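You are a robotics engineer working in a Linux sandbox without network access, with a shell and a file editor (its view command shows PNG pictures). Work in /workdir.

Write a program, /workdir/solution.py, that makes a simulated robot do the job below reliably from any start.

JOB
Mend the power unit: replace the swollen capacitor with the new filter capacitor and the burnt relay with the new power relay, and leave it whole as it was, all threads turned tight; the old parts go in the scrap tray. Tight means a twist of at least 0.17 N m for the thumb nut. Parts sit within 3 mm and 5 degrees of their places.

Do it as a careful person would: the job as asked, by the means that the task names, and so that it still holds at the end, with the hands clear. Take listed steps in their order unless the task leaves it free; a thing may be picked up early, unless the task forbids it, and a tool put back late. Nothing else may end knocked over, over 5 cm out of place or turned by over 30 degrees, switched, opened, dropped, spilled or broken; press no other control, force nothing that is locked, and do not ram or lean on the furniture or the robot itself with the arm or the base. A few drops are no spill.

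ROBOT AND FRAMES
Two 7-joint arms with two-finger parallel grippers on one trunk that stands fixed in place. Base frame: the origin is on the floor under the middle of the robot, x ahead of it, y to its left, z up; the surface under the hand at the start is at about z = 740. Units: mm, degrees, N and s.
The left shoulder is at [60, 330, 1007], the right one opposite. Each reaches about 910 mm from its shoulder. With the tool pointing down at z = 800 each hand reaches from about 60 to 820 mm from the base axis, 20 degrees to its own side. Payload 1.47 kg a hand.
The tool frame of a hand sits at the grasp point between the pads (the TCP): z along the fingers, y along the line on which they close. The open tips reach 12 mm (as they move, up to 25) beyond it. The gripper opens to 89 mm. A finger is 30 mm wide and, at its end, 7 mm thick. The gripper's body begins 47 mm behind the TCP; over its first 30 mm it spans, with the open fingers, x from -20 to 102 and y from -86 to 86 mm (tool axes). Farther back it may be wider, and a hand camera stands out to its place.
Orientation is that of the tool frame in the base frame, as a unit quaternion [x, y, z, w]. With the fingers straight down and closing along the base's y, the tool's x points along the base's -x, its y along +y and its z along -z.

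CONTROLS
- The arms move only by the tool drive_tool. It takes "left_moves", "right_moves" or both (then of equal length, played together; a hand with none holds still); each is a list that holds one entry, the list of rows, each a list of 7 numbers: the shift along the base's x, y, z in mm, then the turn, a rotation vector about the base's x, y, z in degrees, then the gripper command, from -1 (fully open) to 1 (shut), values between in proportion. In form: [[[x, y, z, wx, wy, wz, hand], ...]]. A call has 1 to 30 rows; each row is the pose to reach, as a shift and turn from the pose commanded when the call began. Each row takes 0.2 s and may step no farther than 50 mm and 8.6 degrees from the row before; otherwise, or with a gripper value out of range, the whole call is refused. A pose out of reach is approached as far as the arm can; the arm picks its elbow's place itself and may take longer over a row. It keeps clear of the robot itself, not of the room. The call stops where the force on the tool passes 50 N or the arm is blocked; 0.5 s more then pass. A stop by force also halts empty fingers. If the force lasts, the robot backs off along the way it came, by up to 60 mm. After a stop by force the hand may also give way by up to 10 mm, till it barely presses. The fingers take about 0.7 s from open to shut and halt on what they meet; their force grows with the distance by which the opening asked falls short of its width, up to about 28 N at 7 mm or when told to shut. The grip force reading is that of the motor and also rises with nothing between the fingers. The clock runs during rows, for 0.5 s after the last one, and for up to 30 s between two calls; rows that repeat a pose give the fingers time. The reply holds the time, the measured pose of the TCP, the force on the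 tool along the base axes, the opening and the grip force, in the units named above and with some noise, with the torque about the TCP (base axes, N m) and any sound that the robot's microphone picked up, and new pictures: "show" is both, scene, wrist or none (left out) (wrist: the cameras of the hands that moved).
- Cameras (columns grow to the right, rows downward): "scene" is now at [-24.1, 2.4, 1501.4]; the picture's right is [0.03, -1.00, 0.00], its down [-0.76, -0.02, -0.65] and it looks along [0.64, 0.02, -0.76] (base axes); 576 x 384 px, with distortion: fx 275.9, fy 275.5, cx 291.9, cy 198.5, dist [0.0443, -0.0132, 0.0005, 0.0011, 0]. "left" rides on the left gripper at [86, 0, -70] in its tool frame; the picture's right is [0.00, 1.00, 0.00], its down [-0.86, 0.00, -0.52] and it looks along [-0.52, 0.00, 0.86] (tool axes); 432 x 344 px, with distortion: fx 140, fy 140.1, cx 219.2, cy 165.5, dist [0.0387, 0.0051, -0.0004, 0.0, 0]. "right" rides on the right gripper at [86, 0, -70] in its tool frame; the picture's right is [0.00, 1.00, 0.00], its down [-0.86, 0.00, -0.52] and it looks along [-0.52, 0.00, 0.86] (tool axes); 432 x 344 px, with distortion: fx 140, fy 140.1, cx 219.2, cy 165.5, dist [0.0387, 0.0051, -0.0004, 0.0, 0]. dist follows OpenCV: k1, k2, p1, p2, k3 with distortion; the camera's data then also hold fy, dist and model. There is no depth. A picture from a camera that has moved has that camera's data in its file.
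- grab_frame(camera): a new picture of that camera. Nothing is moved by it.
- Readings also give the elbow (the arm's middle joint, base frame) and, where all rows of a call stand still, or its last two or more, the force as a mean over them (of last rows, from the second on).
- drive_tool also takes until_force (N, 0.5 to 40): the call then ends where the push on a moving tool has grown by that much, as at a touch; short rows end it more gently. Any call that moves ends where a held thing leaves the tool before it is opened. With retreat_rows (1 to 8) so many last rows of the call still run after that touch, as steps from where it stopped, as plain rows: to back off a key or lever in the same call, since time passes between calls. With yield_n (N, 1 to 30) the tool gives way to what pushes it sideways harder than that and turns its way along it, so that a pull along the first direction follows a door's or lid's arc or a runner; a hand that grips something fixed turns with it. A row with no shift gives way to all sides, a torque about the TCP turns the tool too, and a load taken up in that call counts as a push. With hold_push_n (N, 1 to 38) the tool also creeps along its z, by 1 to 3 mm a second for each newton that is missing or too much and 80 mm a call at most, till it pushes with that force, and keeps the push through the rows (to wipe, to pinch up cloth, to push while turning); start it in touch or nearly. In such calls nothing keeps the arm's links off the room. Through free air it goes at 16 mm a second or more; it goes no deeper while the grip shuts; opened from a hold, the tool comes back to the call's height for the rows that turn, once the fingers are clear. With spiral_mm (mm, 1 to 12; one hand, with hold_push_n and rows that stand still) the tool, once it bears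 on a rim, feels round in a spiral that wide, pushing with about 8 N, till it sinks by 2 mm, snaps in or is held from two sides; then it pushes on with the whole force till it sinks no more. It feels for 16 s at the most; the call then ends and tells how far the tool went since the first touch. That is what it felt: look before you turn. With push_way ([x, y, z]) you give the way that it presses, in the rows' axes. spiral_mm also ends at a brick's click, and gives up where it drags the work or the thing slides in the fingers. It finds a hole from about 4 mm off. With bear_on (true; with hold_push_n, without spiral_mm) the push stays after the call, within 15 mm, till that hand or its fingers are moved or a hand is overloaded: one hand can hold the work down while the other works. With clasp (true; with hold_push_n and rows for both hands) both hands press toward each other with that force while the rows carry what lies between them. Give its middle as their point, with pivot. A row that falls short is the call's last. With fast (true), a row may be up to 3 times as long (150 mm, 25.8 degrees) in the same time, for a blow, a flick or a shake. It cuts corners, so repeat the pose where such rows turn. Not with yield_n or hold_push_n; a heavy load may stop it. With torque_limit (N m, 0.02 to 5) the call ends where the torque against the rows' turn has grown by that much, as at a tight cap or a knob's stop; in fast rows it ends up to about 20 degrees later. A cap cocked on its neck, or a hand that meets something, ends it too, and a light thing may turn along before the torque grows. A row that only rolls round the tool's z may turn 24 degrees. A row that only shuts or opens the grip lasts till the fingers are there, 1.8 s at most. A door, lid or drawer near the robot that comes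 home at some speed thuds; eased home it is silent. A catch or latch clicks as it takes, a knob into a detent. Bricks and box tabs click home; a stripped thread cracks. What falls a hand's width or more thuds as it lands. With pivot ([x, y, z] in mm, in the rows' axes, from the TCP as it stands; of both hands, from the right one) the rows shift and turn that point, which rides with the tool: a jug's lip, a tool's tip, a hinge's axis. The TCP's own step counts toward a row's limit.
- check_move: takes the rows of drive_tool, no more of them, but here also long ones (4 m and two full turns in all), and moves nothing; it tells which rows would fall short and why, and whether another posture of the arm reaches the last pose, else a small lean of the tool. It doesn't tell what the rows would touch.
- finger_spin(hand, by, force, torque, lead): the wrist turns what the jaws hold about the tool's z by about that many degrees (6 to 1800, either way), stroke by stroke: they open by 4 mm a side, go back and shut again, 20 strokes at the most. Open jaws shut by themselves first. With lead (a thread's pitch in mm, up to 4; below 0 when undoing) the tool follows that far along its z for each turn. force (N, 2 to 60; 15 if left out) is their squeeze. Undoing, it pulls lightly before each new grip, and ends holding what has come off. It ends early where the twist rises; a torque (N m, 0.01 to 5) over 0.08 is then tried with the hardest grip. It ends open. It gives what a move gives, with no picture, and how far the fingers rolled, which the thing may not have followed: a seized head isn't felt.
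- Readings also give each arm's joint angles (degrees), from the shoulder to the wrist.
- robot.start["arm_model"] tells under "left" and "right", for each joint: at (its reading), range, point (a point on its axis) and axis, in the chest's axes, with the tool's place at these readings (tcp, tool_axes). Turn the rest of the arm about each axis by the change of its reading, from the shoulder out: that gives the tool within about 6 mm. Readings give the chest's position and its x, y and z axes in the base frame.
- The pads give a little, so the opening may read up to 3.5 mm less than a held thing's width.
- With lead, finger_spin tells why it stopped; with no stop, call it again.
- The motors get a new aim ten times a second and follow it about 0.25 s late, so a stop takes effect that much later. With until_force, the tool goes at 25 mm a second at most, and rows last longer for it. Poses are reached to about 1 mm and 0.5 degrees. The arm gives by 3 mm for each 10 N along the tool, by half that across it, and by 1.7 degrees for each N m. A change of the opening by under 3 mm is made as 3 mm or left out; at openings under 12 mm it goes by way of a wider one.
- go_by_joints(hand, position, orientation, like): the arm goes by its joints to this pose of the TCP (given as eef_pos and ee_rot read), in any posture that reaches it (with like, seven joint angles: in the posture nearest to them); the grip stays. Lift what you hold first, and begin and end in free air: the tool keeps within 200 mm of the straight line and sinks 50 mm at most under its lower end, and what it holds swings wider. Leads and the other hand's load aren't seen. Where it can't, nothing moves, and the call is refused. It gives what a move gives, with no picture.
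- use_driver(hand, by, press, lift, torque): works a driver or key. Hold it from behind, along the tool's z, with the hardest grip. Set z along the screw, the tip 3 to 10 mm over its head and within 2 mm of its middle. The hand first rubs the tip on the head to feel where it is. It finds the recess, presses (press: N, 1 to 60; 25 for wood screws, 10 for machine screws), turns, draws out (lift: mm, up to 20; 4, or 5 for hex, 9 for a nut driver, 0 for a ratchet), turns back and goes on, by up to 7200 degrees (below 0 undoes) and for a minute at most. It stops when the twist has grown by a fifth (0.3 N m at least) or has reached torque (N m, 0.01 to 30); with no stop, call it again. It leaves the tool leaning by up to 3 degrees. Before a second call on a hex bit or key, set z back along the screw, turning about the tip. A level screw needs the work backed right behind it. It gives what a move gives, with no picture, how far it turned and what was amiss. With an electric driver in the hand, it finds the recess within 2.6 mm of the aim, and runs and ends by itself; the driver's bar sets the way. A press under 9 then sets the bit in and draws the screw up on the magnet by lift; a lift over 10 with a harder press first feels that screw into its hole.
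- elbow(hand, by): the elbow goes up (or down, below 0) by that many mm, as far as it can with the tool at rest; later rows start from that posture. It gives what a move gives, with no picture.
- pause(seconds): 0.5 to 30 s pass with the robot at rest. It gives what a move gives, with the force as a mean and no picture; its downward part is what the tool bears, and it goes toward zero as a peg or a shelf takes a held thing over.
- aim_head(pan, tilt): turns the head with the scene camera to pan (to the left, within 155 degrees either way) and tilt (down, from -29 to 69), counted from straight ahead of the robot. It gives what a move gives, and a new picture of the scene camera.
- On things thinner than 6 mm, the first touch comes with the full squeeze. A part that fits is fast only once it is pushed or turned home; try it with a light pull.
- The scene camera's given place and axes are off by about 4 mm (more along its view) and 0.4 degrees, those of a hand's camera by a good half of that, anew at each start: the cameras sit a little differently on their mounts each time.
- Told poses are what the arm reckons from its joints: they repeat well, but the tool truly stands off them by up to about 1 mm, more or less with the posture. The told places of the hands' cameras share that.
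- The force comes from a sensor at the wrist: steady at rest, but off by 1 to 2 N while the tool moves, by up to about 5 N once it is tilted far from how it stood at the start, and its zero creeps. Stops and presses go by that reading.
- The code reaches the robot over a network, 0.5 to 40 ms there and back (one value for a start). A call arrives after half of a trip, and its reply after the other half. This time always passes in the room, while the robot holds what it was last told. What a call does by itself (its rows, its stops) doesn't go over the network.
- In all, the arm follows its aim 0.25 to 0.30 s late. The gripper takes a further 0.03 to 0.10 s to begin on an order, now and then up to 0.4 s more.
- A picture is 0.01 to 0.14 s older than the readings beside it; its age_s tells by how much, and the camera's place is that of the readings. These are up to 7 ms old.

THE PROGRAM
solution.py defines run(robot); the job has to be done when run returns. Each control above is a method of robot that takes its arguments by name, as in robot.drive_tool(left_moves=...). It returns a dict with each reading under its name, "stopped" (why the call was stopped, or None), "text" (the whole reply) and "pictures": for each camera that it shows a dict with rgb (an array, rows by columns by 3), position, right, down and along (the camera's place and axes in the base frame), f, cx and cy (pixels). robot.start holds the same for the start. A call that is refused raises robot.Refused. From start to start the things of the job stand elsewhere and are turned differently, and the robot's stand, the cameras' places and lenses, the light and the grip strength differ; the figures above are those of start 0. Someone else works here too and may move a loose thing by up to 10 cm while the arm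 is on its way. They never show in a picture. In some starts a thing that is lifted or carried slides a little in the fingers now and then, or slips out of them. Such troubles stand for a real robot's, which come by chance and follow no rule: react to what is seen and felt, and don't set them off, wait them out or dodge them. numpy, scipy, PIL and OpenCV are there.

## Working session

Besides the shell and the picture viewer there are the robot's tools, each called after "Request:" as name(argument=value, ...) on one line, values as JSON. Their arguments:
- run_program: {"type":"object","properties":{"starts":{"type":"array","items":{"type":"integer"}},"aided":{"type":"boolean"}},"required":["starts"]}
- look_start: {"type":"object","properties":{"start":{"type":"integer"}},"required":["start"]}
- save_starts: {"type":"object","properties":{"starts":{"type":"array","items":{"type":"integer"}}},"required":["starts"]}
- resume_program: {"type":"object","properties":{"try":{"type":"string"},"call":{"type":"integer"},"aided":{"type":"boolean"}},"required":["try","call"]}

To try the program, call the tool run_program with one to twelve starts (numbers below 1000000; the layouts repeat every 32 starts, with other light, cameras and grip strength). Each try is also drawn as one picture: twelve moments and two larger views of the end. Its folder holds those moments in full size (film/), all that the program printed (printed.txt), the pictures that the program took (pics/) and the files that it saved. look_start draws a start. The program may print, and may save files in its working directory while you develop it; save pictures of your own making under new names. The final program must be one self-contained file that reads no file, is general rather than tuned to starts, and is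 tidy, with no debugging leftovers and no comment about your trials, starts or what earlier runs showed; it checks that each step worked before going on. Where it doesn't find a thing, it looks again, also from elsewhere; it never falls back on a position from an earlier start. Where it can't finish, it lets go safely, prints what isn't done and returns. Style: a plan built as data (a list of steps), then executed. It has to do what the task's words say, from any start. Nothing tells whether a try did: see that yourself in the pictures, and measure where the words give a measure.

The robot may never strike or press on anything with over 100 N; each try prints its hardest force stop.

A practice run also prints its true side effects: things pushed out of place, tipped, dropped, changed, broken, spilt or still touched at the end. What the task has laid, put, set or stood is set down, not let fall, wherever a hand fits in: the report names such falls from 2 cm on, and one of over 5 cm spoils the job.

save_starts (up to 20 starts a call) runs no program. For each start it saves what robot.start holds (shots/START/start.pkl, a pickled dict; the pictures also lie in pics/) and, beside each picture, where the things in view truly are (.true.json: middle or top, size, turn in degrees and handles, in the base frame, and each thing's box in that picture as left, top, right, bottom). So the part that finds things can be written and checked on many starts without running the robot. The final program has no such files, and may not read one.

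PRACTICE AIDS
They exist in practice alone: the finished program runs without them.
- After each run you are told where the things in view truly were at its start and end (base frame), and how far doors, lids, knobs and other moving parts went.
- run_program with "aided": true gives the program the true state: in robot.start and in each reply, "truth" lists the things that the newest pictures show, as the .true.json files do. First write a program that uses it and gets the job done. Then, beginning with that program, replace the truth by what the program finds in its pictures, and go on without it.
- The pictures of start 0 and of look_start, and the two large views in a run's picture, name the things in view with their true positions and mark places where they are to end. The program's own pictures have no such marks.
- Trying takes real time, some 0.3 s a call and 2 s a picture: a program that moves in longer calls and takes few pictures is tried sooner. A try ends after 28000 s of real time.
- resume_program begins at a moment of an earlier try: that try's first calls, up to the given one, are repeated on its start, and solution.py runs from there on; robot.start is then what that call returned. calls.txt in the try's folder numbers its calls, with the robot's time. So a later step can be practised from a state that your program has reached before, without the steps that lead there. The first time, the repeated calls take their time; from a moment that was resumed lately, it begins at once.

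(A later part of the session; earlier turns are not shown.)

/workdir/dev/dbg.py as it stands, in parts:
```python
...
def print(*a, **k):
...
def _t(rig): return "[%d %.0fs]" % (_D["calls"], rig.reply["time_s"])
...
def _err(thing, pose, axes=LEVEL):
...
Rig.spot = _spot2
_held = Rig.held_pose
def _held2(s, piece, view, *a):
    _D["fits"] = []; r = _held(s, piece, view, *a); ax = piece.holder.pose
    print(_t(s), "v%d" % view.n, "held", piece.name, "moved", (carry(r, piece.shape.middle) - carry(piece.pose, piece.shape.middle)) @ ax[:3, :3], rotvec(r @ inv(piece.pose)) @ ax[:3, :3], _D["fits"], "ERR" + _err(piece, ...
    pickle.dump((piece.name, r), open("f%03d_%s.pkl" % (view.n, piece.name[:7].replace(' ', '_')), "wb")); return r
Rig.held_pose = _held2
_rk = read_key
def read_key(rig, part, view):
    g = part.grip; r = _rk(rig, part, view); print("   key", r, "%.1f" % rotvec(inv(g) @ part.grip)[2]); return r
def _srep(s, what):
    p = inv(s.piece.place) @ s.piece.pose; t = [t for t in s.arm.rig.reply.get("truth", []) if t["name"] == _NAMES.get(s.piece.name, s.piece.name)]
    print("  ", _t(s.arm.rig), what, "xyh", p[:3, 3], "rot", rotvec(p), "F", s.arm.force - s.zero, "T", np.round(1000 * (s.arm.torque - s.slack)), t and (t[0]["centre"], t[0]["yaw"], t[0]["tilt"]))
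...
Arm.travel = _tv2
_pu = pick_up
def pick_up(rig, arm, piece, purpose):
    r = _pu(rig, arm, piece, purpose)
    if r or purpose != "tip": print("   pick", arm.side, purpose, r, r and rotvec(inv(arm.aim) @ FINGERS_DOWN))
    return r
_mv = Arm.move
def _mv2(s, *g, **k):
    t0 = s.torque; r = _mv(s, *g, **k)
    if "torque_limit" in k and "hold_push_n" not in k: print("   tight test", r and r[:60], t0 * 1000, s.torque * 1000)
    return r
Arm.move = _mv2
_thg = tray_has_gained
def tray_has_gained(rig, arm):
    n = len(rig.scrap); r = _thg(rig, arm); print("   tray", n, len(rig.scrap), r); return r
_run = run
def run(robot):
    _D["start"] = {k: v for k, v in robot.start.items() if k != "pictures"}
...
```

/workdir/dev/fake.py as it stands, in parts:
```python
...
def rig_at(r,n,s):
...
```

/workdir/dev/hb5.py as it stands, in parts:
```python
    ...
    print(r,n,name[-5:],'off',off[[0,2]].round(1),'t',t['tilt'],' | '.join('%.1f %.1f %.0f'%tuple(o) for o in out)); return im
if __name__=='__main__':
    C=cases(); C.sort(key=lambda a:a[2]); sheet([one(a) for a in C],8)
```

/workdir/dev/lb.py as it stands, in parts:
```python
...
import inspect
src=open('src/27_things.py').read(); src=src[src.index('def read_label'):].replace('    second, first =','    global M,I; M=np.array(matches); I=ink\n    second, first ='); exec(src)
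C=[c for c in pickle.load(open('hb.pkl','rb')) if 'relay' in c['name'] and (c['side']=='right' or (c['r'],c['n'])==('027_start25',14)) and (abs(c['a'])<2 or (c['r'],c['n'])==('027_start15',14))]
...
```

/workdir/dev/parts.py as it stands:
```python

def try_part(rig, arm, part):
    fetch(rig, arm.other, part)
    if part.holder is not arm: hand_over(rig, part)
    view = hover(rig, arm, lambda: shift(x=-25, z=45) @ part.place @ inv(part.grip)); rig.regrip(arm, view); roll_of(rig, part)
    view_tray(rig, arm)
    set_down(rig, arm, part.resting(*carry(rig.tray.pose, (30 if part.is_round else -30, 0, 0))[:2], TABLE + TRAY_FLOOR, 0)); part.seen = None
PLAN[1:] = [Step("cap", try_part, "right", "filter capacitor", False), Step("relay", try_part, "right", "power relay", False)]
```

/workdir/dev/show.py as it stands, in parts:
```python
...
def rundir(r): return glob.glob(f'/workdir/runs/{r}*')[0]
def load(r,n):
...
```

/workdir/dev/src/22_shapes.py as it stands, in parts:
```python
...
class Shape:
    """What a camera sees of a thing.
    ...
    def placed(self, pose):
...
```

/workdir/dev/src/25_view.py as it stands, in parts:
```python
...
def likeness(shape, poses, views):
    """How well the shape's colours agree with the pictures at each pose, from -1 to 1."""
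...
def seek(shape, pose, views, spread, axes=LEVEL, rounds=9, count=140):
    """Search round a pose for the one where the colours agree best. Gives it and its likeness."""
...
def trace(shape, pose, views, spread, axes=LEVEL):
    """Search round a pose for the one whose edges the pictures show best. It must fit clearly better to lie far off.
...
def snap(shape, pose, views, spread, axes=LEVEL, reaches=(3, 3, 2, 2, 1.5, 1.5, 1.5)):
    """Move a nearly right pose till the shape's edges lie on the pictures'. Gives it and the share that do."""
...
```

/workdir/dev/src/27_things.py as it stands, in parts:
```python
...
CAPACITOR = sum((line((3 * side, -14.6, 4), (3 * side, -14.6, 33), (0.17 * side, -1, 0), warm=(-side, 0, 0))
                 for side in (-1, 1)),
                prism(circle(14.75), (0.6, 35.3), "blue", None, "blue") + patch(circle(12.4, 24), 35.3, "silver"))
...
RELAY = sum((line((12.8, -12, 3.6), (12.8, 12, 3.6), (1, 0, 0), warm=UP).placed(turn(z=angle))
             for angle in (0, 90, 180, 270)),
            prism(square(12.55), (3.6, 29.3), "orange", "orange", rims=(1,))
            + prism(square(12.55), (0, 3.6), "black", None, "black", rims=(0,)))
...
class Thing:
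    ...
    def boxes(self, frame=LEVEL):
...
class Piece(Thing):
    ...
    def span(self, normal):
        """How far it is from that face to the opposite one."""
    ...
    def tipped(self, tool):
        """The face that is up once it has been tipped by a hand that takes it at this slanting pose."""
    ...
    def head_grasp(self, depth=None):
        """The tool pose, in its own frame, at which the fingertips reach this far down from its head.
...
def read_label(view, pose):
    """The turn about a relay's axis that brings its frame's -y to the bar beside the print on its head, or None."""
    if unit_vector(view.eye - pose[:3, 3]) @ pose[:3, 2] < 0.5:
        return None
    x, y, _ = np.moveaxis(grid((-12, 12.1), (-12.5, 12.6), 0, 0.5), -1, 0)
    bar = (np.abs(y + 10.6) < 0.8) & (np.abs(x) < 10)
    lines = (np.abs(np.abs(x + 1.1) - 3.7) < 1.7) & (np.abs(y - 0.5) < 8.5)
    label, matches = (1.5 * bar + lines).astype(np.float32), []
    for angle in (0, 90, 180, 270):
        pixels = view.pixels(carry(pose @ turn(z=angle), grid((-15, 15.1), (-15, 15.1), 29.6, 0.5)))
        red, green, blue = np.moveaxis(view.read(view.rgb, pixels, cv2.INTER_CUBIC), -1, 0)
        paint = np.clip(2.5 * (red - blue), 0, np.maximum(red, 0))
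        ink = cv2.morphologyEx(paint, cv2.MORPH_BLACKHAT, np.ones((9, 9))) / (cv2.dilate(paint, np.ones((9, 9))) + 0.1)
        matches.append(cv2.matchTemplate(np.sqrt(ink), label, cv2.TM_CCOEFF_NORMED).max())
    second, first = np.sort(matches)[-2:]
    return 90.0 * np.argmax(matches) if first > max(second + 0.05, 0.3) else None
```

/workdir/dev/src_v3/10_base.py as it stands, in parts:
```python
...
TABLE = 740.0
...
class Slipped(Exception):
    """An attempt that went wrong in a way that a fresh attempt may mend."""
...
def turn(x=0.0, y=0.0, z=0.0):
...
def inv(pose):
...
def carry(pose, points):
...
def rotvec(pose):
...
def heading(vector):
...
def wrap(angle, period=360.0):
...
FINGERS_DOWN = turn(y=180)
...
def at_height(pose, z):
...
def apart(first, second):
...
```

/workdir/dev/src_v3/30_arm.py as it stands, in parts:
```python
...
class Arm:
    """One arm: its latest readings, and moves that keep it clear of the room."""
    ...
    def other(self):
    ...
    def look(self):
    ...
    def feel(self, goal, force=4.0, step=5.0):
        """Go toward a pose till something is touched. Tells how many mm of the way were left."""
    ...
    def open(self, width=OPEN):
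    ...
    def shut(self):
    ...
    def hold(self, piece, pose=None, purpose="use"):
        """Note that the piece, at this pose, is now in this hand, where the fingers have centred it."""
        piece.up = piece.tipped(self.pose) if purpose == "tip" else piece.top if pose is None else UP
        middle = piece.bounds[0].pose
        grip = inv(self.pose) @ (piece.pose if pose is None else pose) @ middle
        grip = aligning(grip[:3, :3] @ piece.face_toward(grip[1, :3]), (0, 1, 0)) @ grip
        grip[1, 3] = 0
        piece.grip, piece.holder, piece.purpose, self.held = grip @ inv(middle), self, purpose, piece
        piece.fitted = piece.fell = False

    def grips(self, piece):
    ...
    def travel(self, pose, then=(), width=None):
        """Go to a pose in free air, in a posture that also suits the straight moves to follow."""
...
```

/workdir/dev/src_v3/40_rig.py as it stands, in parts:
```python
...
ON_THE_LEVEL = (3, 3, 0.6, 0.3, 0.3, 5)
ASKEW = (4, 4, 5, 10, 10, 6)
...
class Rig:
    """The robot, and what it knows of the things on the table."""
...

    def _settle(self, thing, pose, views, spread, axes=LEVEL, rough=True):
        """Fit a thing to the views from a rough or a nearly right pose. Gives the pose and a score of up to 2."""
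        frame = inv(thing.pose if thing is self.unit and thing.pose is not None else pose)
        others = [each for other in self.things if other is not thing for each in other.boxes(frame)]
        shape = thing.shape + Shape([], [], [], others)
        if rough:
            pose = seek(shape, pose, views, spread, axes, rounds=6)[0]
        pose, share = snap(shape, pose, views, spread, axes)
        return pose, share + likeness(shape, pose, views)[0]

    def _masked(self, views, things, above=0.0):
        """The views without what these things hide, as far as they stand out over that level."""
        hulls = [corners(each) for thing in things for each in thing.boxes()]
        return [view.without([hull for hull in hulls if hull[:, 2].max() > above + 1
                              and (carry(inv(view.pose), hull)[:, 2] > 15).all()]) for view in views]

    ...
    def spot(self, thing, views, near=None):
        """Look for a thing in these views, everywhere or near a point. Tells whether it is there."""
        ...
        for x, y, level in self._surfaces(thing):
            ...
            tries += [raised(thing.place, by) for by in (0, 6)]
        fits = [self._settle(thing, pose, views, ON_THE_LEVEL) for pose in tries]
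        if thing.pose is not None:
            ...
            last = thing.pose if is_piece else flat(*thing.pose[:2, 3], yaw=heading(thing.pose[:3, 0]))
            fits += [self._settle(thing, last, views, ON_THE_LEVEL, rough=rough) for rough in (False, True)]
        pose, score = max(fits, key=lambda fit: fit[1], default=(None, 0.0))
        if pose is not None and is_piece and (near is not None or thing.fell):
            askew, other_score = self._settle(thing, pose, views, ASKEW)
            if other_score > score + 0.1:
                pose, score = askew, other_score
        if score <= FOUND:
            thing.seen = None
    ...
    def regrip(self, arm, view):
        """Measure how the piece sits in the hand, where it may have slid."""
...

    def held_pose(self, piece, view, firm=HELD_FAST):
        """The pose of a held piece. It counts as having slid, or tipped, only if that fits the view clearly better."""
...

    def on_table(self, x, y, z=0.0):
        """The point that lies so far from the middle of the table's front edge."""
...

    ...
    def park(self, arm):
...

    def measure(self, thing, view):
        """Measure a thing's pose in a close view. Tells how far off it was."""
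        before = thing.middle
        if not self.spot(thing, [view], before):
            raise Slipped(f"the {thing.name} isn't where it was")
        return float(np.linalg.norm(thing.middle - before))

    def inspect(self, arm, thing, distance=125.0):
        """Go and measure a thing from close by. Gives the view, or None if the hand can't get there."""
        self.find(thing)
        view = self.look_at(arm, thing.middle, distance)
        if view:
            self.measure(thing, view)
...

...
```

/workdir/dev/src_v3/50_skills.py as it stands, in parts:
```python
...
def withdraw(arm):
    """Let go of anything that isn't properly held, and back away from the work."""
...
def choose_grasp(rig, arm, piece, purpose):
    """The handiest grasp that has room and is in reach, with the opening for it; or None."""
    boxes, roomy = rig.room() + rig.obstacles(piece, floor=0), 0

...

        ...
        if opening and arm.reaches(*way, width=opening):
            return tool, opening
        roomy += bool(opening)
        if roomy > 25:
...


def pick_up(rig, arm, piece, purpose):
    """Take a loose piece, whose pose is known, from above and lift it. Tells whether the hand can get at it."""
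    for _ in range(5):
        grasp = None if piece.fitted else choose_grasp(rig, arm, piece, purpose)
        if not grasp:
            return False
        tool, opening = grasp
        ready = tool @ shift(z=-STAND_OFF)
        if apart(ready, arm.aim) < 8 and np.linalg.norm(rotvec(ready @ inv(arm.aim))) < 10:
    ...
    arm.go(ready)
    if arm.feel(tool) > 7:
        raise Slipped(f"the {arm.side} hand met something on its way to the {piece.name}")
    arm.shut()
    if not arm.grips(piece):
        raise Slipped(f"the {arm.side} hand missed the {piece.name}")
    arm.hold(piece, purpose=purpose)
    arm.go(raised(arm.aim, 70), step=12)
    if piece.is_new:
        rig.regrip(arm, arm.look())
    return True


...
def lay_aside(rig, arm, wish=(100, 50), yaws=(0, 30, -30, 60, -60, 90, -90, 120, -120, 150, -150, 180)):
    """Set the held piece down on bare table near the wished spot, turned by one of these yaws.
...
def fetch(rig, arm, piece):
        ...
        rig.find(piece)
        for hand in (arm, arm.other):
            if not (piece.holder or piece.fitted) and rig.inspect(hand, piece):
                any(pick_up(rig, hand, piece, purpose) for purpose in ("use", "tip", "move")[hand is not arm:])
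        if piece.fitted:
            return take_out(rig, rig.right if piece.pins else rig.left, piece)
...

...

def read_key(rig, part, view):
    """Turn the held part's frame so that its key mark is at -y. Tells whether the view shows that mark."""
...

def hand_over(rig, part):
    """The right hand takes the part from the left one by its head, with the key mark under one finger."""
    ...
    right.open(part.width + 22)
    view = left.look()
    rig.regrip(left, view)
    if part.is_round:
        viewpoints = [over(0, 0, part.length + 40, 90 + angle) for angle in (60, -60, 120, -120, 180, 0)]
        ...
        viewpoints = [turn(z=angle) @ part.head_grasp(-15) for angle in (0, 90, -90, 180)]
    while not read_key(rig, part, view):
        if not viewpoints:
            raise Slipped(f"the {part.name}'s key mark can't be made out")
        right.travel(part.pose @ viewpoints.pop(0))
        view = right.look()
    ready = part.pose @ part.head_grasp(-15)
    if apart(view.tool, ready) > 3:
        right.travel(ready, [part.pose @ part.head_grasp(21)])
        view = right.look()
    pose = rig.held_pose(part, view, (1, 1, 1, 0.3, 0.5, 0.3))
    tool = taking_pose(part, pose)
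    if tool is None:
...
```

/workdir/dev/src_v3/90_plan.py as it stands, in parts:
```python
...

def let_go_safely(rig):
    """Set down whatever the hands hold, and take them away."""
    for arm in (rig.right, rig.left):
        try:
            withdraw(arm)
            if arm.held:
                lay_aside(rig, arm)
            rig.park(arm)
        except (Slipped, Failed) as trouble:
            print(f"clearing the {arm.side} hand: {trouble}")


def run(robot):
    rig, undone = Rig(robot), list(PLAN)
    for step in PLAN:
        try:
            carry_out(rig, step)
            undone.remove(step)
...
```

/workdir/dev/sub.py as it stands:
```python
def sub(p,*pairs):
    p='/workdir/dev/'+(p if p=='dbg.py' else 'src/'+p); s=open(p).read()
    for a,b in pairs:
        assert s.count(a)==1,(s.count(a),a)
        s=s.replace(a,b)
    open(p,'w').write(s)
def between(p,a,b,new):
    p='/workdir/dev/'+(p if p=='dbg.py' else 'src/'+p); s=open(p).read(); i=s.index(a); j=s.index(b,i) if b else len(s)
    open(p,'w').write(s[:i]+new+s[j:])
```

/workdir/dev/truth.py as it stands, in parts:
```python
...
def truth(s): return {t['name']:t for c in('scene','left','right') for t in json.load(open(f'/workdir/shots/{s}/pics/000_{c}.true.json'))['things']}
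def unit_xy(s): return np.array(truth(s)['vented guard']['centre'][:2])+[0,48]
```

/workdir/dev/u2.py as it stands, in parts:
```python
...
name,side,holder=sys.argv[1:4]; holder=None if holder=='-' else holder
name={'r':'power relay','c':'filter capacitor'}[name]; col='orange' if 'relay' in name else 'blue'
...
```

```bash
cd /workdir/dev; python3 - <<'E'
from sub import *
between('40_rig.py','ASKEW = ','FOUND =','''ASKEW = (3, 3, 3, 7, 7, 3)
''')
between('40_rig.py','    def held_pose(','    def on_table(','''    def held_pose(self, piece, *views):
        """The pose of a held piece, which may have slid or tipped. Views from the other hand come second."""
        across = 0.4 if len(views) == 1 else 1.5
        return trace(piece.shape, piece.pose, views, (5, across, 5, 0.6, 7, 0.6), piece.holder.pose)

''')
between('50_skills.py','def read_key(','def hand_over(','''def read_key(rig, part, views):
    """Turn the held part's frame so that its key mark is at -y. Tells whether the last view shows that mark."""
    pose = rig.held_pose(part, *views) if len(views) > 1 else part.pose
    angle = (read_stripe if part.is_round else read_label)(views[-1], pose)
    if angle is not None and part.is_round:
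        fine, _ = snap(part.shape, pose @ turn(z=angle), views[-1:], (0.3, 0.3, 0.1, 0.1, 0.1, 5), pose)
        angle = rotvec(inv(pose) @ fine)[2]
    if angle is not None:
        part.grip = part.grip @ turn(z=angle)
    return angle is not None


''')
sub('50_skills.py',('''    view = left.look()
    rig.regrip(left, view)
''','''    views = [left.look()]
    rig.regrip(left, views[0])
'''),('while not read_key(rig, part, view):','while not read_key(rig, part, views):'),
('''        right.travel(part.pose @ viewpoints.pop(0))
        view = right.look()
''','''        right.travel(part.pose @ viewpoints.pop(0))
        views[1:] = [right.look()]
'''),('''    if apart(view.tool, ready) > 3:
        right.travel(ready, [part.pose @ part.head_grasp(21)])
        view = right.look()
    pose = rig.held_pose(part, view, (1, 1, 1, 0.3, 0.5, 0.3))
''','''    if apart(views[-1].tool, ready) > 3:
        right.travel(ready, [part.pose @ part.head_grasp(21)])
        views[1:] = [right.look()]
    pose = rig.held_pose(part, *views)
'''))
between('dbg.py','_held = Rig.held_pose','def _srep','''_held = Rig.held_pose
def _held2(s, piece, *views):
    r = _held(s, piece, *views); ax = piece.holder.pose; view = views[-1]
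    print(_t(s), "v%d" % view.n, "held", piece.name, "moved", (carry(r, piece.shape.middle) - carry(piece.pose, piece.shape.middle)) @ ax[:3, :3], rotvec(r @ inv(piece.pose)) @ ax[:3, :3], "ERR" + _err(piece, r, ax).partition("ERR")[2])
    pickle.dump((piece.name, r), open("f%03d_%s.pkl" % (view.n, piece.name[:7].replace(' ', '_')), "wb")); return r
Rig.held_pose = _held2
_rk = read_key
def read_key(rig, part, views):
    g = part.grip; r = _rk(rig, part, views); print("   key", r, "%.1f" % rotvec(inv(g) @ part.grip)[2]); return r
''')
E
cat u1.py u2.py | head -60; cat truth.py
```

```text
from ds import *
c=pickle.load(open('cat.pkl','rb'))
ims=[]
for r,n,name,side,holder,dist in c:
    if name=='power relay' and side=='right' and holder=='left':
        v,d=load(r,n); f=f'{rundir(r)}/f{n:03d}_power_r.pkl'
        pose=pickle.load(open(f,'rb'))[1] if os.path.exists(f) else d['state'][name][0]
        ims.append(draw(v,[(RELAY,pose)],50,8,text=f'{r} {n}'))
        ims.append(draw(v,[(NOTHING+line((0,0,0),(0,0,1),(0,0,1)),pose)],50,8,centre=v.pixels(carry(pose,RELAY.middle)),text=f'{r} {n}'))
sheet(ims,4)
from ds import *
c=pickle.load(open('cat.pkl','rb'))
name,side,holder=sys.argv[1:4]; holder=None if holder=='-' else holder
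name={'r':'power relay','c':'filter capacitor'}[name]; col='orange' if 'relay' in name else 'blue'
rows=[a for a in c if a[2]==name and a[3]==side and a[4]==holder and a[5]<(330 if holder is None else 200)]
seen={}; pick=[]
for a in rows:
    seen[a[0]]=seen.get(a[0],0)+1
    if seen[a[0]]<=int(sys.argv[4]): pick.append(a)
pick=pick[-24:]
ims=[]
for r,n,name,side,holder,dist in pick:
    v,d=load(r,n); cpx=v.pixels(np.array(d['truth'][name]['centre'])); size=int(9000/dist)
    m=v.colour(col); 
    ims.append(draw(v,[],size,200/size,centre=cpx,text=f'{r} {n}'))
    ims.append(draw(v,[],size,200/size,centre=cpx,image=np.dstack([(m+.6)/1.6*1.25]*3),gamma=1))
sheet(ims,8)
import json,pickle,numpy as np
def start(s): return pickle.load(open(f'/workdir/shots/{s}/start.pkl','rb'))
def truth(s): return {t['name']:t for c in('scene','left','right') for t in json.load(open(f'/workdir/shots/{s}/pics/000_{c}.true.json'))['things']}
def unit_xy(s): return np.array(truth(s)['vented guard']['centre'][:2])+[0,48]
```

```bash
cd /workdir/dev; python3 - <<'E'
from sub import *
between('40_rig.py','    def _settle(','    def _masked(','''    def _settle(self, thing, pose, views, rough=True):
        """Fit a level thing to the views from a rough or a nearly right pose. Gives the pose and a score of up to 2."""
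        frame = inv(thing.pose if thing is self.unit and thing.pose is not None else pose)
        others = [each for other in self.things if other is not thing for each in other.boxes(frame)]
        shape = thing.shape + Shape([], [], [], others)
        if rough:
            pose = seek(shape, pose, views, ON_THE_LEVEL, rounds=6)[0]
        if thing.shape is CAPACITOR:
            rolled = pose @ np.array([turn(z=angle) for angle in range(0, 360, 8)])
            rolled = rolled[likeness(shape, rolled, views).argmax()]
            shape, pose = thing.shape + Shape([], [], [], others).placed(inv(rolled) @ pose), rolled
        pose, share = snap(shape, pose, views, ON_THE_LEVEL)
        return pose, share + likeness(shape, pose, views)[0]

''')
sub('40_rig.py',('self._settle(thing, pose, views, ON_THE_LEVEL) for','self._settle(thing, pose, views) for'),
('self._settle(thing, last, views, ON_THE_LEVEL, rough=rough)','self._settle(thing, last, views, rough)'),
('''        if pose is not None and is_piece and (near is not None or thing.fell):
            askew, other_score = self._settle(thing, pose, views, ASKEW)
            if other_score > score + 0.1:
                pose, score = askew, other_score
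''',''))
E
cat > sb.py <<'E'
from fake import *
import multiprocessing as mp, time
C=[c for c in pickle.load(open('cat.pkl','rb')) if c[4] is None]
def cen(t,P): return carry(P,(0,0,(t.length-t.pins)/2))
def one(c):
    r,n,name,side,holder,dist=c
    if not glob.glob(f'{rundir(r)}/f{n:03d}_{name[:7].replace(" ","_")}*'): return None
    g,v,d=rig_at(r,n,int(r.split('start')[1])); t=g.pieces[name]; T=d['truth'][name]
    sc=[]; s0=g._settle
    def s1(*a,**k):
        o=s0(*a,**k); sc.append(o[1]); return o
    g._settle=s1
    near=t.middle if t.pose is not None else None
    ok=g.spot(t,[v],near)
    return dict(r=r,n=n,name=name,dist=dist,ok=ok,pose=t.seen,score=max(sc,default=0),T=T,near=near is not None,side=side)
if __name__=='__main__':
    with mp.Pool(2) as p: O=[o for o in p.map(one,C) if o]
    pickle.dump(O,open('sb.pkl','wb'))
    for o in O:
        h=14 if 'cap' in o['name'] else 11
        print(o['r'],o['n'],o['name'][-5:],o['dist'],'%.2f'%o['score'],o['ok'] and (carry(o['pose'],(0,0,h))-o['T']['centre']).round(1),o['ok'] and round(wrap(heading(-o['pose'][:3,2])-o['T']['yaw']),1))
E
export OMP_NUM_THREADS=1 OPENBLAS_NUM_THREADS=1; time python3 sb.py
```

```text
012_start0 2 citor 712 1.42 [-1.3  1.6 -0.4] 1.1
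012_start0 2 relay 572 1.19 [ 2.4  7.4 -0.4] -92.5
013_start0 2 citor 712 1.40 [-1.3  1.8 -0.2] 1.2
013_start0 2 relay 572 1.20 [ 2.1  7.6 -0.4] -86.9
013_start0 11 citor 213 1.29 [-1.1 -0.2 -0.1] 1.1
013_start0 12 citor 213 1.26 [-0.8 -0.1 -0.2] 0.9
013_start0 13 citor 212 1.28 [-0.6 -0.2 -0.4] 1.0
013_start0 14 citor 212 1.28 [-0.6 -0.3 -0.9] 0.2
013_start0 15 citor 211 1.28 [-0.9 -0.1 -0.1] 0.7
013_start0 16 citor 211 1.32 [-0.4 -0.6 -1.5] 0.3
013_start1 2 citor 461 1.13 [-1.2 -1.4  0. ] -1.4
013_start1 2 relay 598 1.40 [ 4.1  2.1 -0.3] -83.2
013_start2 2 citor 454 1.37 [-0.9 -0.9  0.1] 0.1
013_start2 2 relay 566 1.29 [ 1.2 -0.8  0.1] 3.3
014_start1 2 citor 460 1.09 [-1.  -1.2 -0.1] -1.2
014_start1 2 relay 598 1.37 [ 5.5 -4.3 -0.2] 178.8
015_start1 2 citor 543 1.29 [-1.7 -2.7 -0.2] 3.9
015_start1 2 relay 694 1.31 [ 3.7  2.5 -0.1] -72.8
015_start1 8 citor 213 1.42 [-5.   6.2 -0.3] -179.6
015_start1 9 citor 174 1.59 [ 0.5 -0.3 -0.3] -0.2
022_start0 2 citor 816 1.50 [-1.9  1.9 -0.2] 1.7
022_start0 2 relay 673 1.23 [ 2.3  7.7 -0.2] -94.4
022_start0 8 citor 213 1.30 [-0.8 -0.4 -0.1] 0.5
022_start0 9 citor 178 1.36 [-0.8 -0.4 -0. ] 0.3
024_start0 20 relay 212 1.59 [-0.3 -0.2  0.6] 1.3
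024_start0 21 relay 177 1.66 [-1.8 -0.7  1.7] 0.4
025_start2 2 citor 529 1.44 [-0.9 -1.3 -0. ] 3.3
025_start2 2 relay 668 1.19 [ 1.4 -0.7 -0.1] 2.3
026_start2 10 citor 207 1.35 [ 0.1  0.4 -0.8] -0.7
026_start2 11 citor 172 1.46 [ 0.2 -0.3 -1.1] -0.3
026_start2 20 relay 208 1.78 [-0.3  1.   0.8] 0.5
026_start2 21 relay 172 1.61 [ 0.2 -0.2  0.5] -0.2
027_start10 2 citor 675 1.18 [2.7 3.4 0. ] -1.8
027_start10 2 relay 589 1.47 [10.9  0.3  0.1] -88.6
027_start10 3 citor 220 1.15 [-1.8  1.2  0.1] -0.5
027_start10 4 citor 181 1.09 [-1.6  0.2  0.1] -0.4
027_start10 6 citor 219 1.04 [ 0.1 -1.  -0.3] 89.0
027_start10 7 citor 178 1.44 [-0.3  0.8 -0.5] 89.4
027_start10 13 relay 216 1.58 [0.4 0.8 0.8] 1.0
027_start10 14 relay 178 1.61 [-0.   1.4  0.6] 0.1
027_start15 2 citor 658 1.29 [ 2.5 -1.4 -0.1] 3.5
027_start15 2 relay 724 0.84 [19.  24.3 -2.1] 116.4
027_start15 3 citor 207 1.23 [ 0.4 -0.8 -0.5] 0.8
027_start15 4 citor 168 1.44 [-0.1 -0.8 -0.7] 0.7
027_start15 10 relay 208 1.49 [-8.7 -3.5  4.7] -155.6
027_start15 11 relay 168 1.49 [-1.  -1.6 -1.5] 88.7
027_start25 2 citor 698 1.50 [ 2.2  3.  -0.1] -1.9
027_start25 2 relay 782 1.62 [3.9 0.8 0.1] -1.2
027_start25 3 citor 386 1.18 [ 0.3  1.7 -0.2] 0.6
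027_start25 4 citor 211 1.18 [ 0.9  1.  -0.4] 1.1
027_start25 5 citor 172 1.35 [ 1.   1.2 -0.9] -0.2
027_start25 11 relay 212 1.60 [ 1.6  1.4 -0.6] 1.9
027_start25 12 relay 171 1.67 [ 1.   1.3 -0.6] 0.4
027_start25 13 relay 169 1.72 [ 0.7  1.5 -0.6] -0.1
027_start25 15 relay 214 1.67 [1.2 0.4 0.1] 0.7
027_start25 16 relay 172 1.57 [ 1.3  0.4 -0.5] 0.4
027_start9 2 citor 800 0.00 False False
027_start9 2 relay 573 1.49 [-1.7 -3.5 -0.1] -1.1
027_start9 3 citor 448 1.09 [-0.1  1.6 -0.2] 90.1
027_start9 4 citor 237 1.26 [-0.2  0.7 -0.2] 88.8
027_start9 5 citor 228 1.18 [ 0.   0.7 -0.2] 88.2
027_start9 6 citor 228 1.26 [ 0.1  0.7 -0.3] 90.1
027_start9 7 citor 228 1.29 [ 3.5  3.1 -5.9] 89.2
027_start9 8 citor 228 1.31 [ 3.6  3.3 -6.2] 88.7
027_start9 9 citor 227 1.28 [ 3.4  2.9 -6.2] 89.2
027_start9 10 relay 210 1.45 [-0.  -0.1  0.7] 0.8
027_start9 11 relay 172 1.55 [-0.9  0.3  1. ] 1.0
real	0m28.607s
user	0m45.617s
sys	0m4.872s
```

```bash
cd /workdir/dev; cat > sb2.py <<'E'
from fake import *
O=[o for o in pickle.load(open('sb.pkl','rb')) if o['ok'] and o['dist']<260]
prev=None
for o in O:
    h=14 if 'cap' in o['name'] else 11; sh=CAPACITOR if 'cap' in o['name'] else RELAY
    v=load(o['r'],o['n'])[0]; e=lambda P:(carry(P,(0,0,h))-o['T']['centre']).round(1)
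    def rep(P): 
        top=P[2,:3]; roll=wrap(heading(top),90); return '%s p%.0f r%.0f y%.0f'%(e(P),np.degrees(np.arcsin(P[2,2])),roll,wrap(heading(-P[:3,2])-o['T']['yaw'],90))
    s=f"{o['r'][:11]} {o['n']} {o['name'][-5:]} {e(o['pose'])} | "+rep(trace(sh,o['pose'],[v],ASKEW))
    if prev and prev[0]['r']==o['r'] and prev[0]['name']==o['name'] and np.linalg.norm(np.subtract(prev[0]['T']['centre'],o['T']['centre']))<2:
        s+=' | '+rep(trace(sh,o['pose'],[prev[1],v],ASKEW))
    print(s); prev=(o,v)
E
export OMP_NUM_THREADS=1 OPENBLAS_NUM_THREADS=1; time python3 sb2.py
```

```text
013_start0 11 citor [-1.1 -0.2 -0.1] | [-1.2  0.1 -0.2] p0 r-2 y1
013_start0 12 citor [-0.8 -0.1 -0.2] | [-0.9  0.4 -0.2] p-1 r-2 y1 | [-1.   0.5 -0.1] p-2 r-2 y0
013_start0 13 citor [-0.6 -0.2 -0.4] | [-0.6  0.3 -0.3] p-1 r-2 y1 | [-0.7  0.4 -0.3] p-2 r-2 y1
013_start0 14 citor [-0.6 -0.3 -0.9] | [-0.5  0.3 -0.9] p-1 r-1 y0 | [-0.5  0.3 -0.8] p-2 r-2 y0
013_start0 15 citor [-0.9 -0.1 -0.1] | [-1.   0.4  0.1] p-2 r-2 y1 | [-0.9  0.5 -0.1] p-2 r-2 y1
013_start0 16 citor [-0.4 -0.6 -1.5] | [-0.3 -0.  -1.4] p-1 r-1 y0 | [-0.4  0.3 -1.3] p-2 r-2 y0
015_start1 8 citor [-5.   6.2 -0.3] | [-4.8  6.5 -0.4] p-1 r-1 y0
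015_start1 9 citor [ 0.5 -0.3 -0.3] | [ 0.6 -0.3 -0.7] p1 r0 y-0 | [ 0.2  0.1 -2. ] p1 r0 y-0
022_start0 8 citor [-0.8 -0.4 -0.1] | [-0.8 -0.1 -0.2] p-0 r-1 y1
022_start0 9 citor [-0.8 -0.4 -0. ] | [-1.  -0.1  0.2] p-2 r-2 y0 | [-0.9  0.2 -0. ] p-3 r-2 y0
024_start0 20 relay [-0.3 -0.2  0.6] | [-0.4 -0.2  0.6] p-0 r0 y1
024_start0 21 relay [-1.8 -0.7  1.7] | [-1.8 -0.5  1.8] p-1 r-0 y0 | [-1.2 -0.4  1.3] p-1 r-0 y0
026_start2 10 citor [ 0.1  0.4 -0.8] | [ 0.   0.3 -0.9] p-0 r0 y-1
026_start2 11 citor [ 0.2 -0.3 -1.1] | [ 0.2 -0.3 -1.3] p0 r-0 y-0 | [-0.1  0.  -0.8] p0 r0 y-0
026_start2 20 relay [-0.3  1.   0.8] | [-0.4  1.1  0.8] p0 r0 y0
026_start2 21 relay [ 0.2 -0.2  0.5] | [ 0.3 -0.2  0.6] p1 r0 y-0 | [ 0.2  0.9 -1. ] p0 r0 y-0
027_start10 3 citor [-1.8  1.2  0.1] | [-1.2  1.2  0.3] p-1 r0 y-1
027_start10 4 citor [-1.6  0.2  0.1] | [-1.5  0.2  0.2] p-0 r-1 y-1 | [-1.4  0.4  0.4] p-1 r-2 y-1
027_start10 6 citor [ 0.1 -1.  -0.3] | [ 0.  -0.9 -0.2] p-0 r16 y-1
027_start10 7 citor [-0.3  0.8 -0.5] | [-0.4  0.6 -0.6] p0 r10 y-1 | [-0.3  0.6 -0.6] p0 r9 y-1
027_start10 13 relay [0.4 0.8 0.8] | [0.2 0.7 0.7] p-1 r-1 y1
027_start10 14 relay [-0.   1.4  0.6] | [-0.1  1.5  0.7] p0 r0 y0 | [ 0.2  0.8 -0. ] p-0 r-0 y0
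027_start15 3 citor [ 0.4 -0.8 -0.5] | [ 0.6 -0.8 -0.5] p-0 r-0 y1
027_start15 4 citor [-0.1 -0.8 -0.7] | [-0.  -0.7 -0.8] p-0 r0 y1 | [ 0.1 -0.5 -0.4] p-1 r0 y0
027_start15 10 relay [-8.7 -3.5  4.7] | [-8.6 -3.6  4.6] p88 r-42 y-41
027_start15 11 relay [-1.  -1.6 -1.5] | [-1.2 -1.4 -1.2] p0 r11 y-1 | [-0.7 -1.  -0.4] p1 r10 y0
027_start25 4 citor [ 0.9  1.  -0.4] | [ 0.9  1.3 -0.2] p-0 r-1 y1
027_start25 5 citor [ 1.   1.2 -0.9] | [ 0.9  1.3 -1.1] p0 r-0 y-0 | [ 1.   1.4 -0.9] p-1 r-1 y-0
027_start25 11 relay [ 1.6  1.4 -0.6] | [ 1.5  1.6 -0.6] p-1 r1 y2
027_start25 12 relay [ 1.   1.3 -0.6] | [ 0.8  1.2 -0.9] p-0 r-0 y0 | [ 0.9  1.5 -0.2] p-1 r1 y0
027_start25 13 relay [ 0.7  1.5 -0.6] | [ 0.8  1.5 -0.3] p-1 r0 y0 | [ 0.9  1.5 -0.4] p-1 r0 y0
027_start25 15 relay [1.2 0.4 0.1] | [1.5 0.4 0.1] p0 r0 y1
027_start25 16 relay [ 1.3  0.4 -0.5] | [ 1.4  0.5 -0.4] p-1 r-0 y0 | [ 1.2  0.5 -0.1] p-0 r-0 y0
027_start9 4 citor [-0.2  0.7 -0.2] | [-0.2  0.6 -0.3] p-0 r2 y-1
027_start9 5 citor [ 0.   0.7 -0.2] | [ 0.1  0.6 -0.3] p0 r1 y-2 | [ 0.   0.5 -0.4] p0 r2 y-1
027_start9 6 citor [ 0.1  0.7 -0.3] | [-0.   0.4 -0.4] p-1 r2 y0 | [ 0.1  0.4 -0.5] p-0 r2 y0
027_start9 7 citor [ 3.5  3.1 -5.9] | [ 3.3  3.2 -5.9] p3 r6 y-1 | [ 3.   3.  -5.7] p1 r6 y-1
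027_start9 8 citor [ 3.6  3.3 -6.2] | [ 3.4  3.3 -6.2] p3 r6 y-1 | [ 3.3  3.3 -6. ] p2 r6 y-1
027_start9 9 citor [ 3.4  2.9 -6.2] | [ 3.2  2.9 -6.1] p3 r6 y-1 | [ 3.1  3.  -6. ] p2 r6 y-1
027_start9 10 relay [-0.  -0.1  0.7] | [-0.1 -0.   0.7] p-0 r-0 y1
027_start9 11 relay [-0.9  0.3  1. ] | [-0.8  0.4  1.1] p-0 r-0 y1 | [-0.6  0.2  0.8] p-0 r-0 y1
real	0m6.344s
user	0m6.115s
sys	0m0.179s
```

```bash
cd /workdir/dev; python3 - <<'E'
from sub import *
between('40_rig.py','    def measure(','    def inspect(','''    def measure(self, thing, view):
        """Measure a thing's pose in a close view. Tells how far off it was."""
        before = thing.middle
        if not self.spot(thing, [view], before):
            raise Slipped(f"the {thing.name} isn't where it was")
        off = float(np.linalg.norm(thing.middle - before))
        if isinstance(thing, Piece) and (thing.is_new or thing.fell) and not thing.fitted:
            thing.close_views = thing.close_views[-1:] * (off < 15) + [view]
            thing.seen = trace(thing.shape, thing.seen, thing.close_views, ASKEW)
        return off

''')
sub('30_arm.py',('        piece.fitted = piece.fell = False\n','        piece.fitted, piece.fell, piece.close_views = False, False, []\n'))
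E
python3 - <<'E'
import sys; sys.path.insert(0,'/workdir/dev')
from truth import *
T=truth(27); print({k:(v['centre'],v['size'],v['yaw']) for k,v in T.items()})
for s in range(32):
    T=truth(s); u=unit_xy(s); hs=[k for k in T if 'hold' in k or 'cradle' in k]
    o=f'{s} '
    for n in('filter capacitor','power relay'):
        t=T.get(n)
        if not t: o+=' ?'; continue
        o+=' %s (%d,%d,%d) y%d'%(n[-3:],*(np.array(t['centre'])-[*u,740]),t['yaw'])
        for h in hs:
            H=T[h]; a=np.radians(H['yaw']); d=np.array(t['centre'][:2])-H['centre'][:2]; o+=' rel(%d,%d)'%(d@[np.cos(a),np.sin(a)],d@[-np.sin(a),np.cos(a)])
    print(o)
E
```

```text
Traceback (most recent call last):
  File "<stdin>", line 3, in <module>
KeyError: 'centre'
```

```bash
cd /workdir/dev; python3 - <<'E'
from truth import *
T=truth(27)
for k,v in T.items(): print(k,{a:b for a,b in v.items() if a not in('name','box')})
for s in range(32):
    T=truth(s); u=unit_xy(s); hs=[k for k in T if 'hold' in k or 'cradle' in k]
    o=f'{s} '
    for n in('filter capacitor','power relay'):
        t=T.get(n)
        if not t: o+=' ?'; continue
        o+=' %s (%d,%d,%d) y%d'%(n[-3:],*(np.array(t['centre'])-[*u,740]),t['yaw'])
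        for h in hs:
            H=T[h]; a=np.radians(H['yaw']); d=np.array(t['centre'][:2])-H['centre'][:2]; o+=' rel(%d,%d)'%(d@[np.cos(a),np.sin(a)],d@[-np.sin(a),np.cos(a)])
    print(o)
E
```

```text
vented guard {'centre': [615.0, 32.0, 795.0], 'size': [56.0, 116.0, 56.0], 'yaw': -90.0, 'tilt': 0, 'foot_top_z': [767.0, 823.0]}
filter capacitor {'centre': [731.0, 74.0, 755.0], 'size': [30.0, 30.0, 44.0], 'yaw': -150.0, 'tilt': 90, 'foot_top_z': [740.0, 770.0]}
power relay {'centre': [600.0, 275.0, 758.0], 'size': [26.0, 26.0, 38.0], 'yaw': -56.0, 'tilt': 90, 'foot_top_z': [745.0, 771.0]}
thumb nut {'centre': [615.0, 32.0, 829.0], 'size': [22.0, 22.0, 13.0], 'yaw': -90.0, 'tilt': 0, 'foot_top_z': [823.0, 836.0]}
burnt relay {'centre': [584.0, 32.0, 788.0], 'size': [26.0, 26.0, 38.0], 'yaw': -90.0, 'tilt': 0, 'foot_top_z': [769.0, 807.0]}
psu scrap {'top': [538.0, -91.0, 744.0], 'size': [124.0, 94.0], 'yaw': 2.0}
scrap tray {'centre': [538.0, -91.0, 751.0], 'size': [130.0, 100.0, 22.0], 'yaw': 2.0, 'tilt': 0, 'foot_top_z': [740.0, 762.0]}
spares holder {'centre': [585.0, 304.0, 747.0], 'size': [72.0, 124.0, 15.0], 'yaw': -86.0, 'tilt': 0, 'foot_top_z': [740.0, 755.0]}
power unit {'centre': [615.0, 80.0, 785.0], 'size': [190.0, 134.0, 90.0], 'yaw': -90.0, 'tilt': 0, 'foot_top_z': [740.0, 830.0]}
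microfibre cloth {'centre': [573.0, -512.0, 853.0], 'corners': [[666.0, -422.0, 853.0], [480.0, -415.0, 853.0], [474.0, -600.0, 853.0], [660.0, -607.0, 853.0]], 'top_z': 855.0, 'own_corners': [[480.0, -415.0, 853.0], [474.0, -600.0, 853.0], [660.0, -607.0, 853.0], [666.0, -422.0, 853.0]], 'lies_open': 1.0}
0  tor (68,269,15) y-145 lay (-95,165,13) y-159
1  tor (-135,11,15) y-57 rel(213,-132) lay (8,146,13) y155 rel(99,28)
2  tor (-120,-28,15) y151 lay (-141,175,13) y-87
3  tor (-3,269,15) y-135 rel(-55,116) lay (117,138,13) y-53 rel(89,219)
4  tor (-94,127,15) y178 lay (-142,226,13) y-55
5  tor (-127,134,15) y153 rel(95,-80) lay (118,108,13) y-166 rel(146,160)
6  tor (-59,182,15) y11 rel(15,-81) lay (-138,15,13) y68 rel(183,-157)
7  tor (-132,105,15) y99 rel(174,-129) lay (111,62,13) y-126 rel(136,114)
8  tor (-123,26,15) y-28 rel(93,-210) lay (-116,141,13) y58 rel(-5,-150)
9  tor (-110,331,15) y102 rel(-124,-120) lay (-174,63,13) y137 rel(150,-137)
10  tor (-10,125,15) y-13 rel(109,16) lay (-130,67,13) y126 rel(200,-80)
11  tor (-181,164,15) y177 rel(2,-95) lay (56,150,13) y51 rel(41,138)
12  tor (35,251,15) y11 rel(-55,62) lay (-126,152,13) y58 rel(-11,-121)
13  tor (110,144,15) y-4 rel(-62,228) lay (-169,-12,13) y-123 rel(197,41)
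14  tor (-39,277,15) y-47 rel(-118,-6) lay (105,132,13) y-54 rel(23,140)
15  tor (-128,162,15) y115 lay (81,134,15) y-50
16  tor (-139,68,15) y-153 rel(116,-166) lay (-39,154,16) y-82 rel(45,-55)
17  tor (-128,-28,15) y-160 rel(267,-131) lay (122,72,13) y-106 rel(122,95)
18  tor (-6,188,15) y-92 rel(-23,78) lay (141,174,13) y59 rel(3,223)
19  tor (-132,32,15) y15 lay (-136,-57,13) y-54
20  tor (-117,154,15) y-60 rel(66,-8) lay (41,184,13) y-39 rel(-10,132)
21  tor (107,-29,15) y62 rel(304,22) lay (80,171,13) y91 rel(123,111)
22  tor (90,200,15) y81 rel(41,104) lay (-185,83,13) y73 rel(149,-174)
23  tor (-54,265,15) y117 lay (-21,140,13) y-5
24  tor (31,123,15) y112 rel(71,97) lay (-163,67,13) y-106 rel(212,-47)
25  tor (-119,207,15) y-155 rel(-12,-109) lay (153,155,13) y27 rel(40,163)
26  tor (35,125,15) y119 rel(101,77) lay (181,178,13) y149 rel(69,229)
27  tor (116,-6,15) y-150 rel(239,129) lay (-15,195,18) y-56 rel(29,12)
28  tor (-104,87,15) y163 rel(141,-113) lay (-111,154,13) y5 rel(75,-127)
29  tor (-136,128,15) y107 rel(94,-37) lay (63,305,13) y63 rel(-105,138)
30  tor (-116,98,15) y14 rel(88,-37) lay (118,125,13) y54 rel(37,191)
31  tor (2,194,15) y147 rel(-32,88) lay (-104,276,13) y136 rel(-112,-18)
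```

```bash
cd /workdir/dev; python3 - <<'E'
from sub import *
sub('50_skills.py',
('''    """The handiest grasp that has room and is in reach, with the opening for it; or None."""''','''    """The handiest grasp that has room and is in reach: its tool pose, opening and purpose; or None."""'''),
('            return tool, opening\n','            return tool, opening, purpose\n'),
('''def pick_up(rig, arm, piece, purpose):
    """Take a loose piece, whose pose is known, from above and lift it. Tells whether the hand can get at it."""
    for _ in range(5):
        grasp = None if piece.fitted else choose_grasp(rig, arm, piece, purpose)
        if not grasp:
            return False
        tool, opening = grasp
''','''def pick_up(rig, arm, piece, purposes):
    """Lift a loose piece, whose pose is known, for the first of these purposes for which the hand can get at it."""
    for _ in range(5):
        grasp = next(filter(None, (choose_grasp(rig, arm, piece, purpose) for purpose in purposes)), None)
        if piece.fitted or not grasp:
            return
        tool, opening, purpose = grasp
'''),
('''    if arm.feel(tool) > 7:
        raise Slipped(f"the {arm.side} hand met something on its way to the {piece.name}")
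    arm.shut()
    if not arm.grips(piece):
        raise Slipped(f"the {arm.side} hand missed the {piece.name}")
    arm.hold(piece, purpose=purpose)
''','''    short = arm.feel(tool)
    if short > 0.7 * piece.span(piece.top):
        raise Slipped(f"the {arm.side} hand met something on its way to the {piece.name}")
    arm.shut()
    if not arm.grips(piece):
        raise Slipped(f"the {arm.side} hand missed the {piece.name}")
    arm.hold(piece, purpose=purpose if short < 7 else "move")  # A shallow hold will only do for laying it better.
'''),
('''        rig.regrip(arm, arm.look())
    return True
''','''        rig.regrip(arm, arm.look())
'''),
('''        for hand in (arm, arm.other):
            if not (piece.holder or piece.fitted) and rig.inspect(hand, piece):
                any(pick_up(rig, hand, piece, purpose) for purpose in ("use", "tip", "move")[hand is not arm:])
''','''        for hand, purposes in ((arm, ("use", "tip", "move")), (arm.other, ("tip", "move"))):
            if not (piece.holder or piece.fitted) and rig.inspect(hand, piece):
                pick_up(rig, hand, piece, purposes)
'''))
between('90_plan.py','def let_go_safely','def run(','''def let_go_safely(rig):
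    """Set down whatever the hands hold, on a free spot or else right where they are, and take them away."""
    for arm, last_resort in itertools.product((rig.right, rig.left), (False, False, True)):
        try:
            withdraw(arm)
            if arm.held and last_resort:
                arm.feel(at_height(arm.aim, TABLE), force=3)
                arm.open(arm.width + 16)
                withdraw(arm)
            elif arm.held:
                lay_aside(rig, arm)
            rig.park(arm)
        except (Slipped, Failed) as trouble:
            print(f"clearing the {arm.side} hand: {trouble}")


''')
between('dbg.py','_pu = pick_up','_mv = Arm.move','''_pu = pick_up
def pick_up(rig, arm, piece, purposes):
    _pu(rig, arm, piece, purposes); print("   pick", arm.side, piece.holder and (piece.purpose, rotvec(inv(arm.aim) @ FINGERS_DOWN)))
_fl = Arm.feel
def _fl2(s, *a, **k):
    r = _fl(s, *a, **k)
    if sys._getframe(1).f_code.co_name != "touch" and r: print("   feel", sys._getframe(1).f_code.co_name, "short %.1f" % r)
    return r
Arm.feel = _fl2
_ms = Rig.measure
def _ms2(s, thing, view):
    r = _ms(s, thing, view)
    if getattr(thing, "close_views", None): print("   traced", _err(thing, thing.seen))
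    return r
Rig.measure = _ms2
''')
sub('27_things.py',('''        ink = cv2.morphologyEx(paint, cv2.MORPH_BLACKHAT, np.ones((9, 9))) / (cv2.dilate(paint, np.ones((9, 9))) + 0.1)
''','''        closed = cv2.morphologyEx(np.pad(paint, 8), cv2.MORPH_CLOSE, np.ones((9, 9)))[8:-8, 8:-8]
        ink = (closed - paint) / (closed + 0.1)
'''))
E
export OMP_NUM_THREADS=1 OPENBLAS_NUM_THREADS=1; python3 lb.py
```

```text
024_start0 24 left 0.0 [0.69 0.11 0.34 0.1 ] {np.float64(0.0): 20}
024_start0 25 right None [0.43 0.03 0.45 0.1 ] {None: 19, np.float64(0.0): 1}
024_start0 26 right None [0.42 0.04 0.4  0.18] {None: 17, np.float64(0.0): 3}
026_start2 24 left 0.0 [0.73 0.15 0.4  0.21] {np.float64(0.0): 20}
026_start2 25 right 180.0 [0.41 0.05 0.49 0.12] {None: 13, np.float64(180.0): 7}
027_start10 17 left 0.0 [0.67 0.13 0.34 0.17] {np.float64(0.0): 20}
027_start10 18 right 0.0 [0.49 0.06 0.4  0.14] {np.float64(0.0): 19, None: 1}
027_start10 19 right 0.0 [0.64 0.11 0.31 0.11] {np.float64(0.0): 20}
027_start15 14 left 0.0 [0.64 0.05 0.32 0.2 ] {np.float64(0.0): 20}
027_start15 16 right 0.0 [0.59 0.16 0.32 0.05] {np.float64(0.0): 20}
027_start25 14 left 0.0 [0.74 0.15 0.46 0.15] {np.float64(0.0): 20}
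027_start25 19 left 0.0 [0.75 0.14 0.5  0.16] {np.float64(0.0): 20}
027_start25 20 left 90.0 [0.11 0.71 0.13 0.38] {np.float64(90.0): 20}
027_start25 21 right 90.0 [0.2  0.61 0.27 0.31] {np.float64(90.0): 20}
027_start9 14 left 0.0 [0.67 0.12 0.47 0.17] {np.float64(0.0): 20}
027_start9 15 left 90.0 [0.09 0.74 0.16 0.41] {np.float64(90.0): 20}
027_start9 16 right 90.0 [0.14 0.44 0.25 0.24] {None: 1, np.float64(90.0): 19}
```

View /workdir/v/m.png

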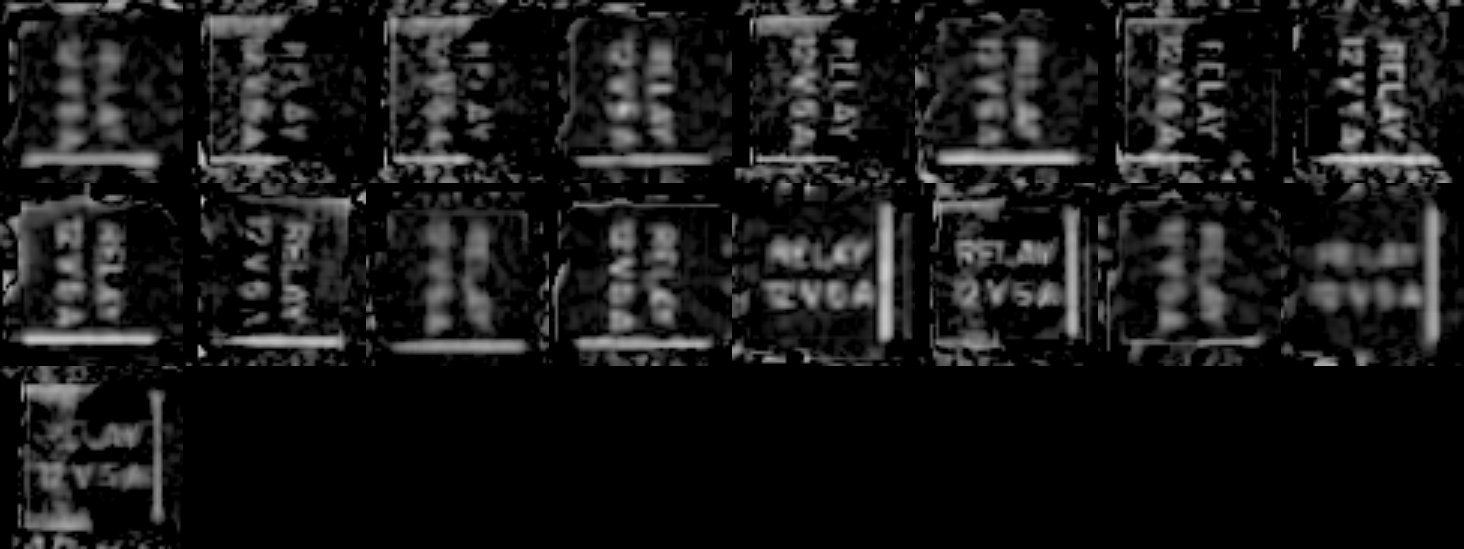

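```bash
cd /workdir/dev; python3 - <<'E'
from sub import *
sub('27_things.py',('first > max(second + 0.05, 0.3) else None','first > max(second + 0.12, 0.5) else None\n\n'))
E
tail -c 200 src/27_things.py | cat -A | tail -4; ./build.sh dev/dbg.py dev/resume.py dev/parts.py
```

```text
    second, first = np.sort(matches)[-2:]$
    return 90.0 * np.argmax(matches) if first > max(second + 0.12, 0.5) else None$
$
$
```

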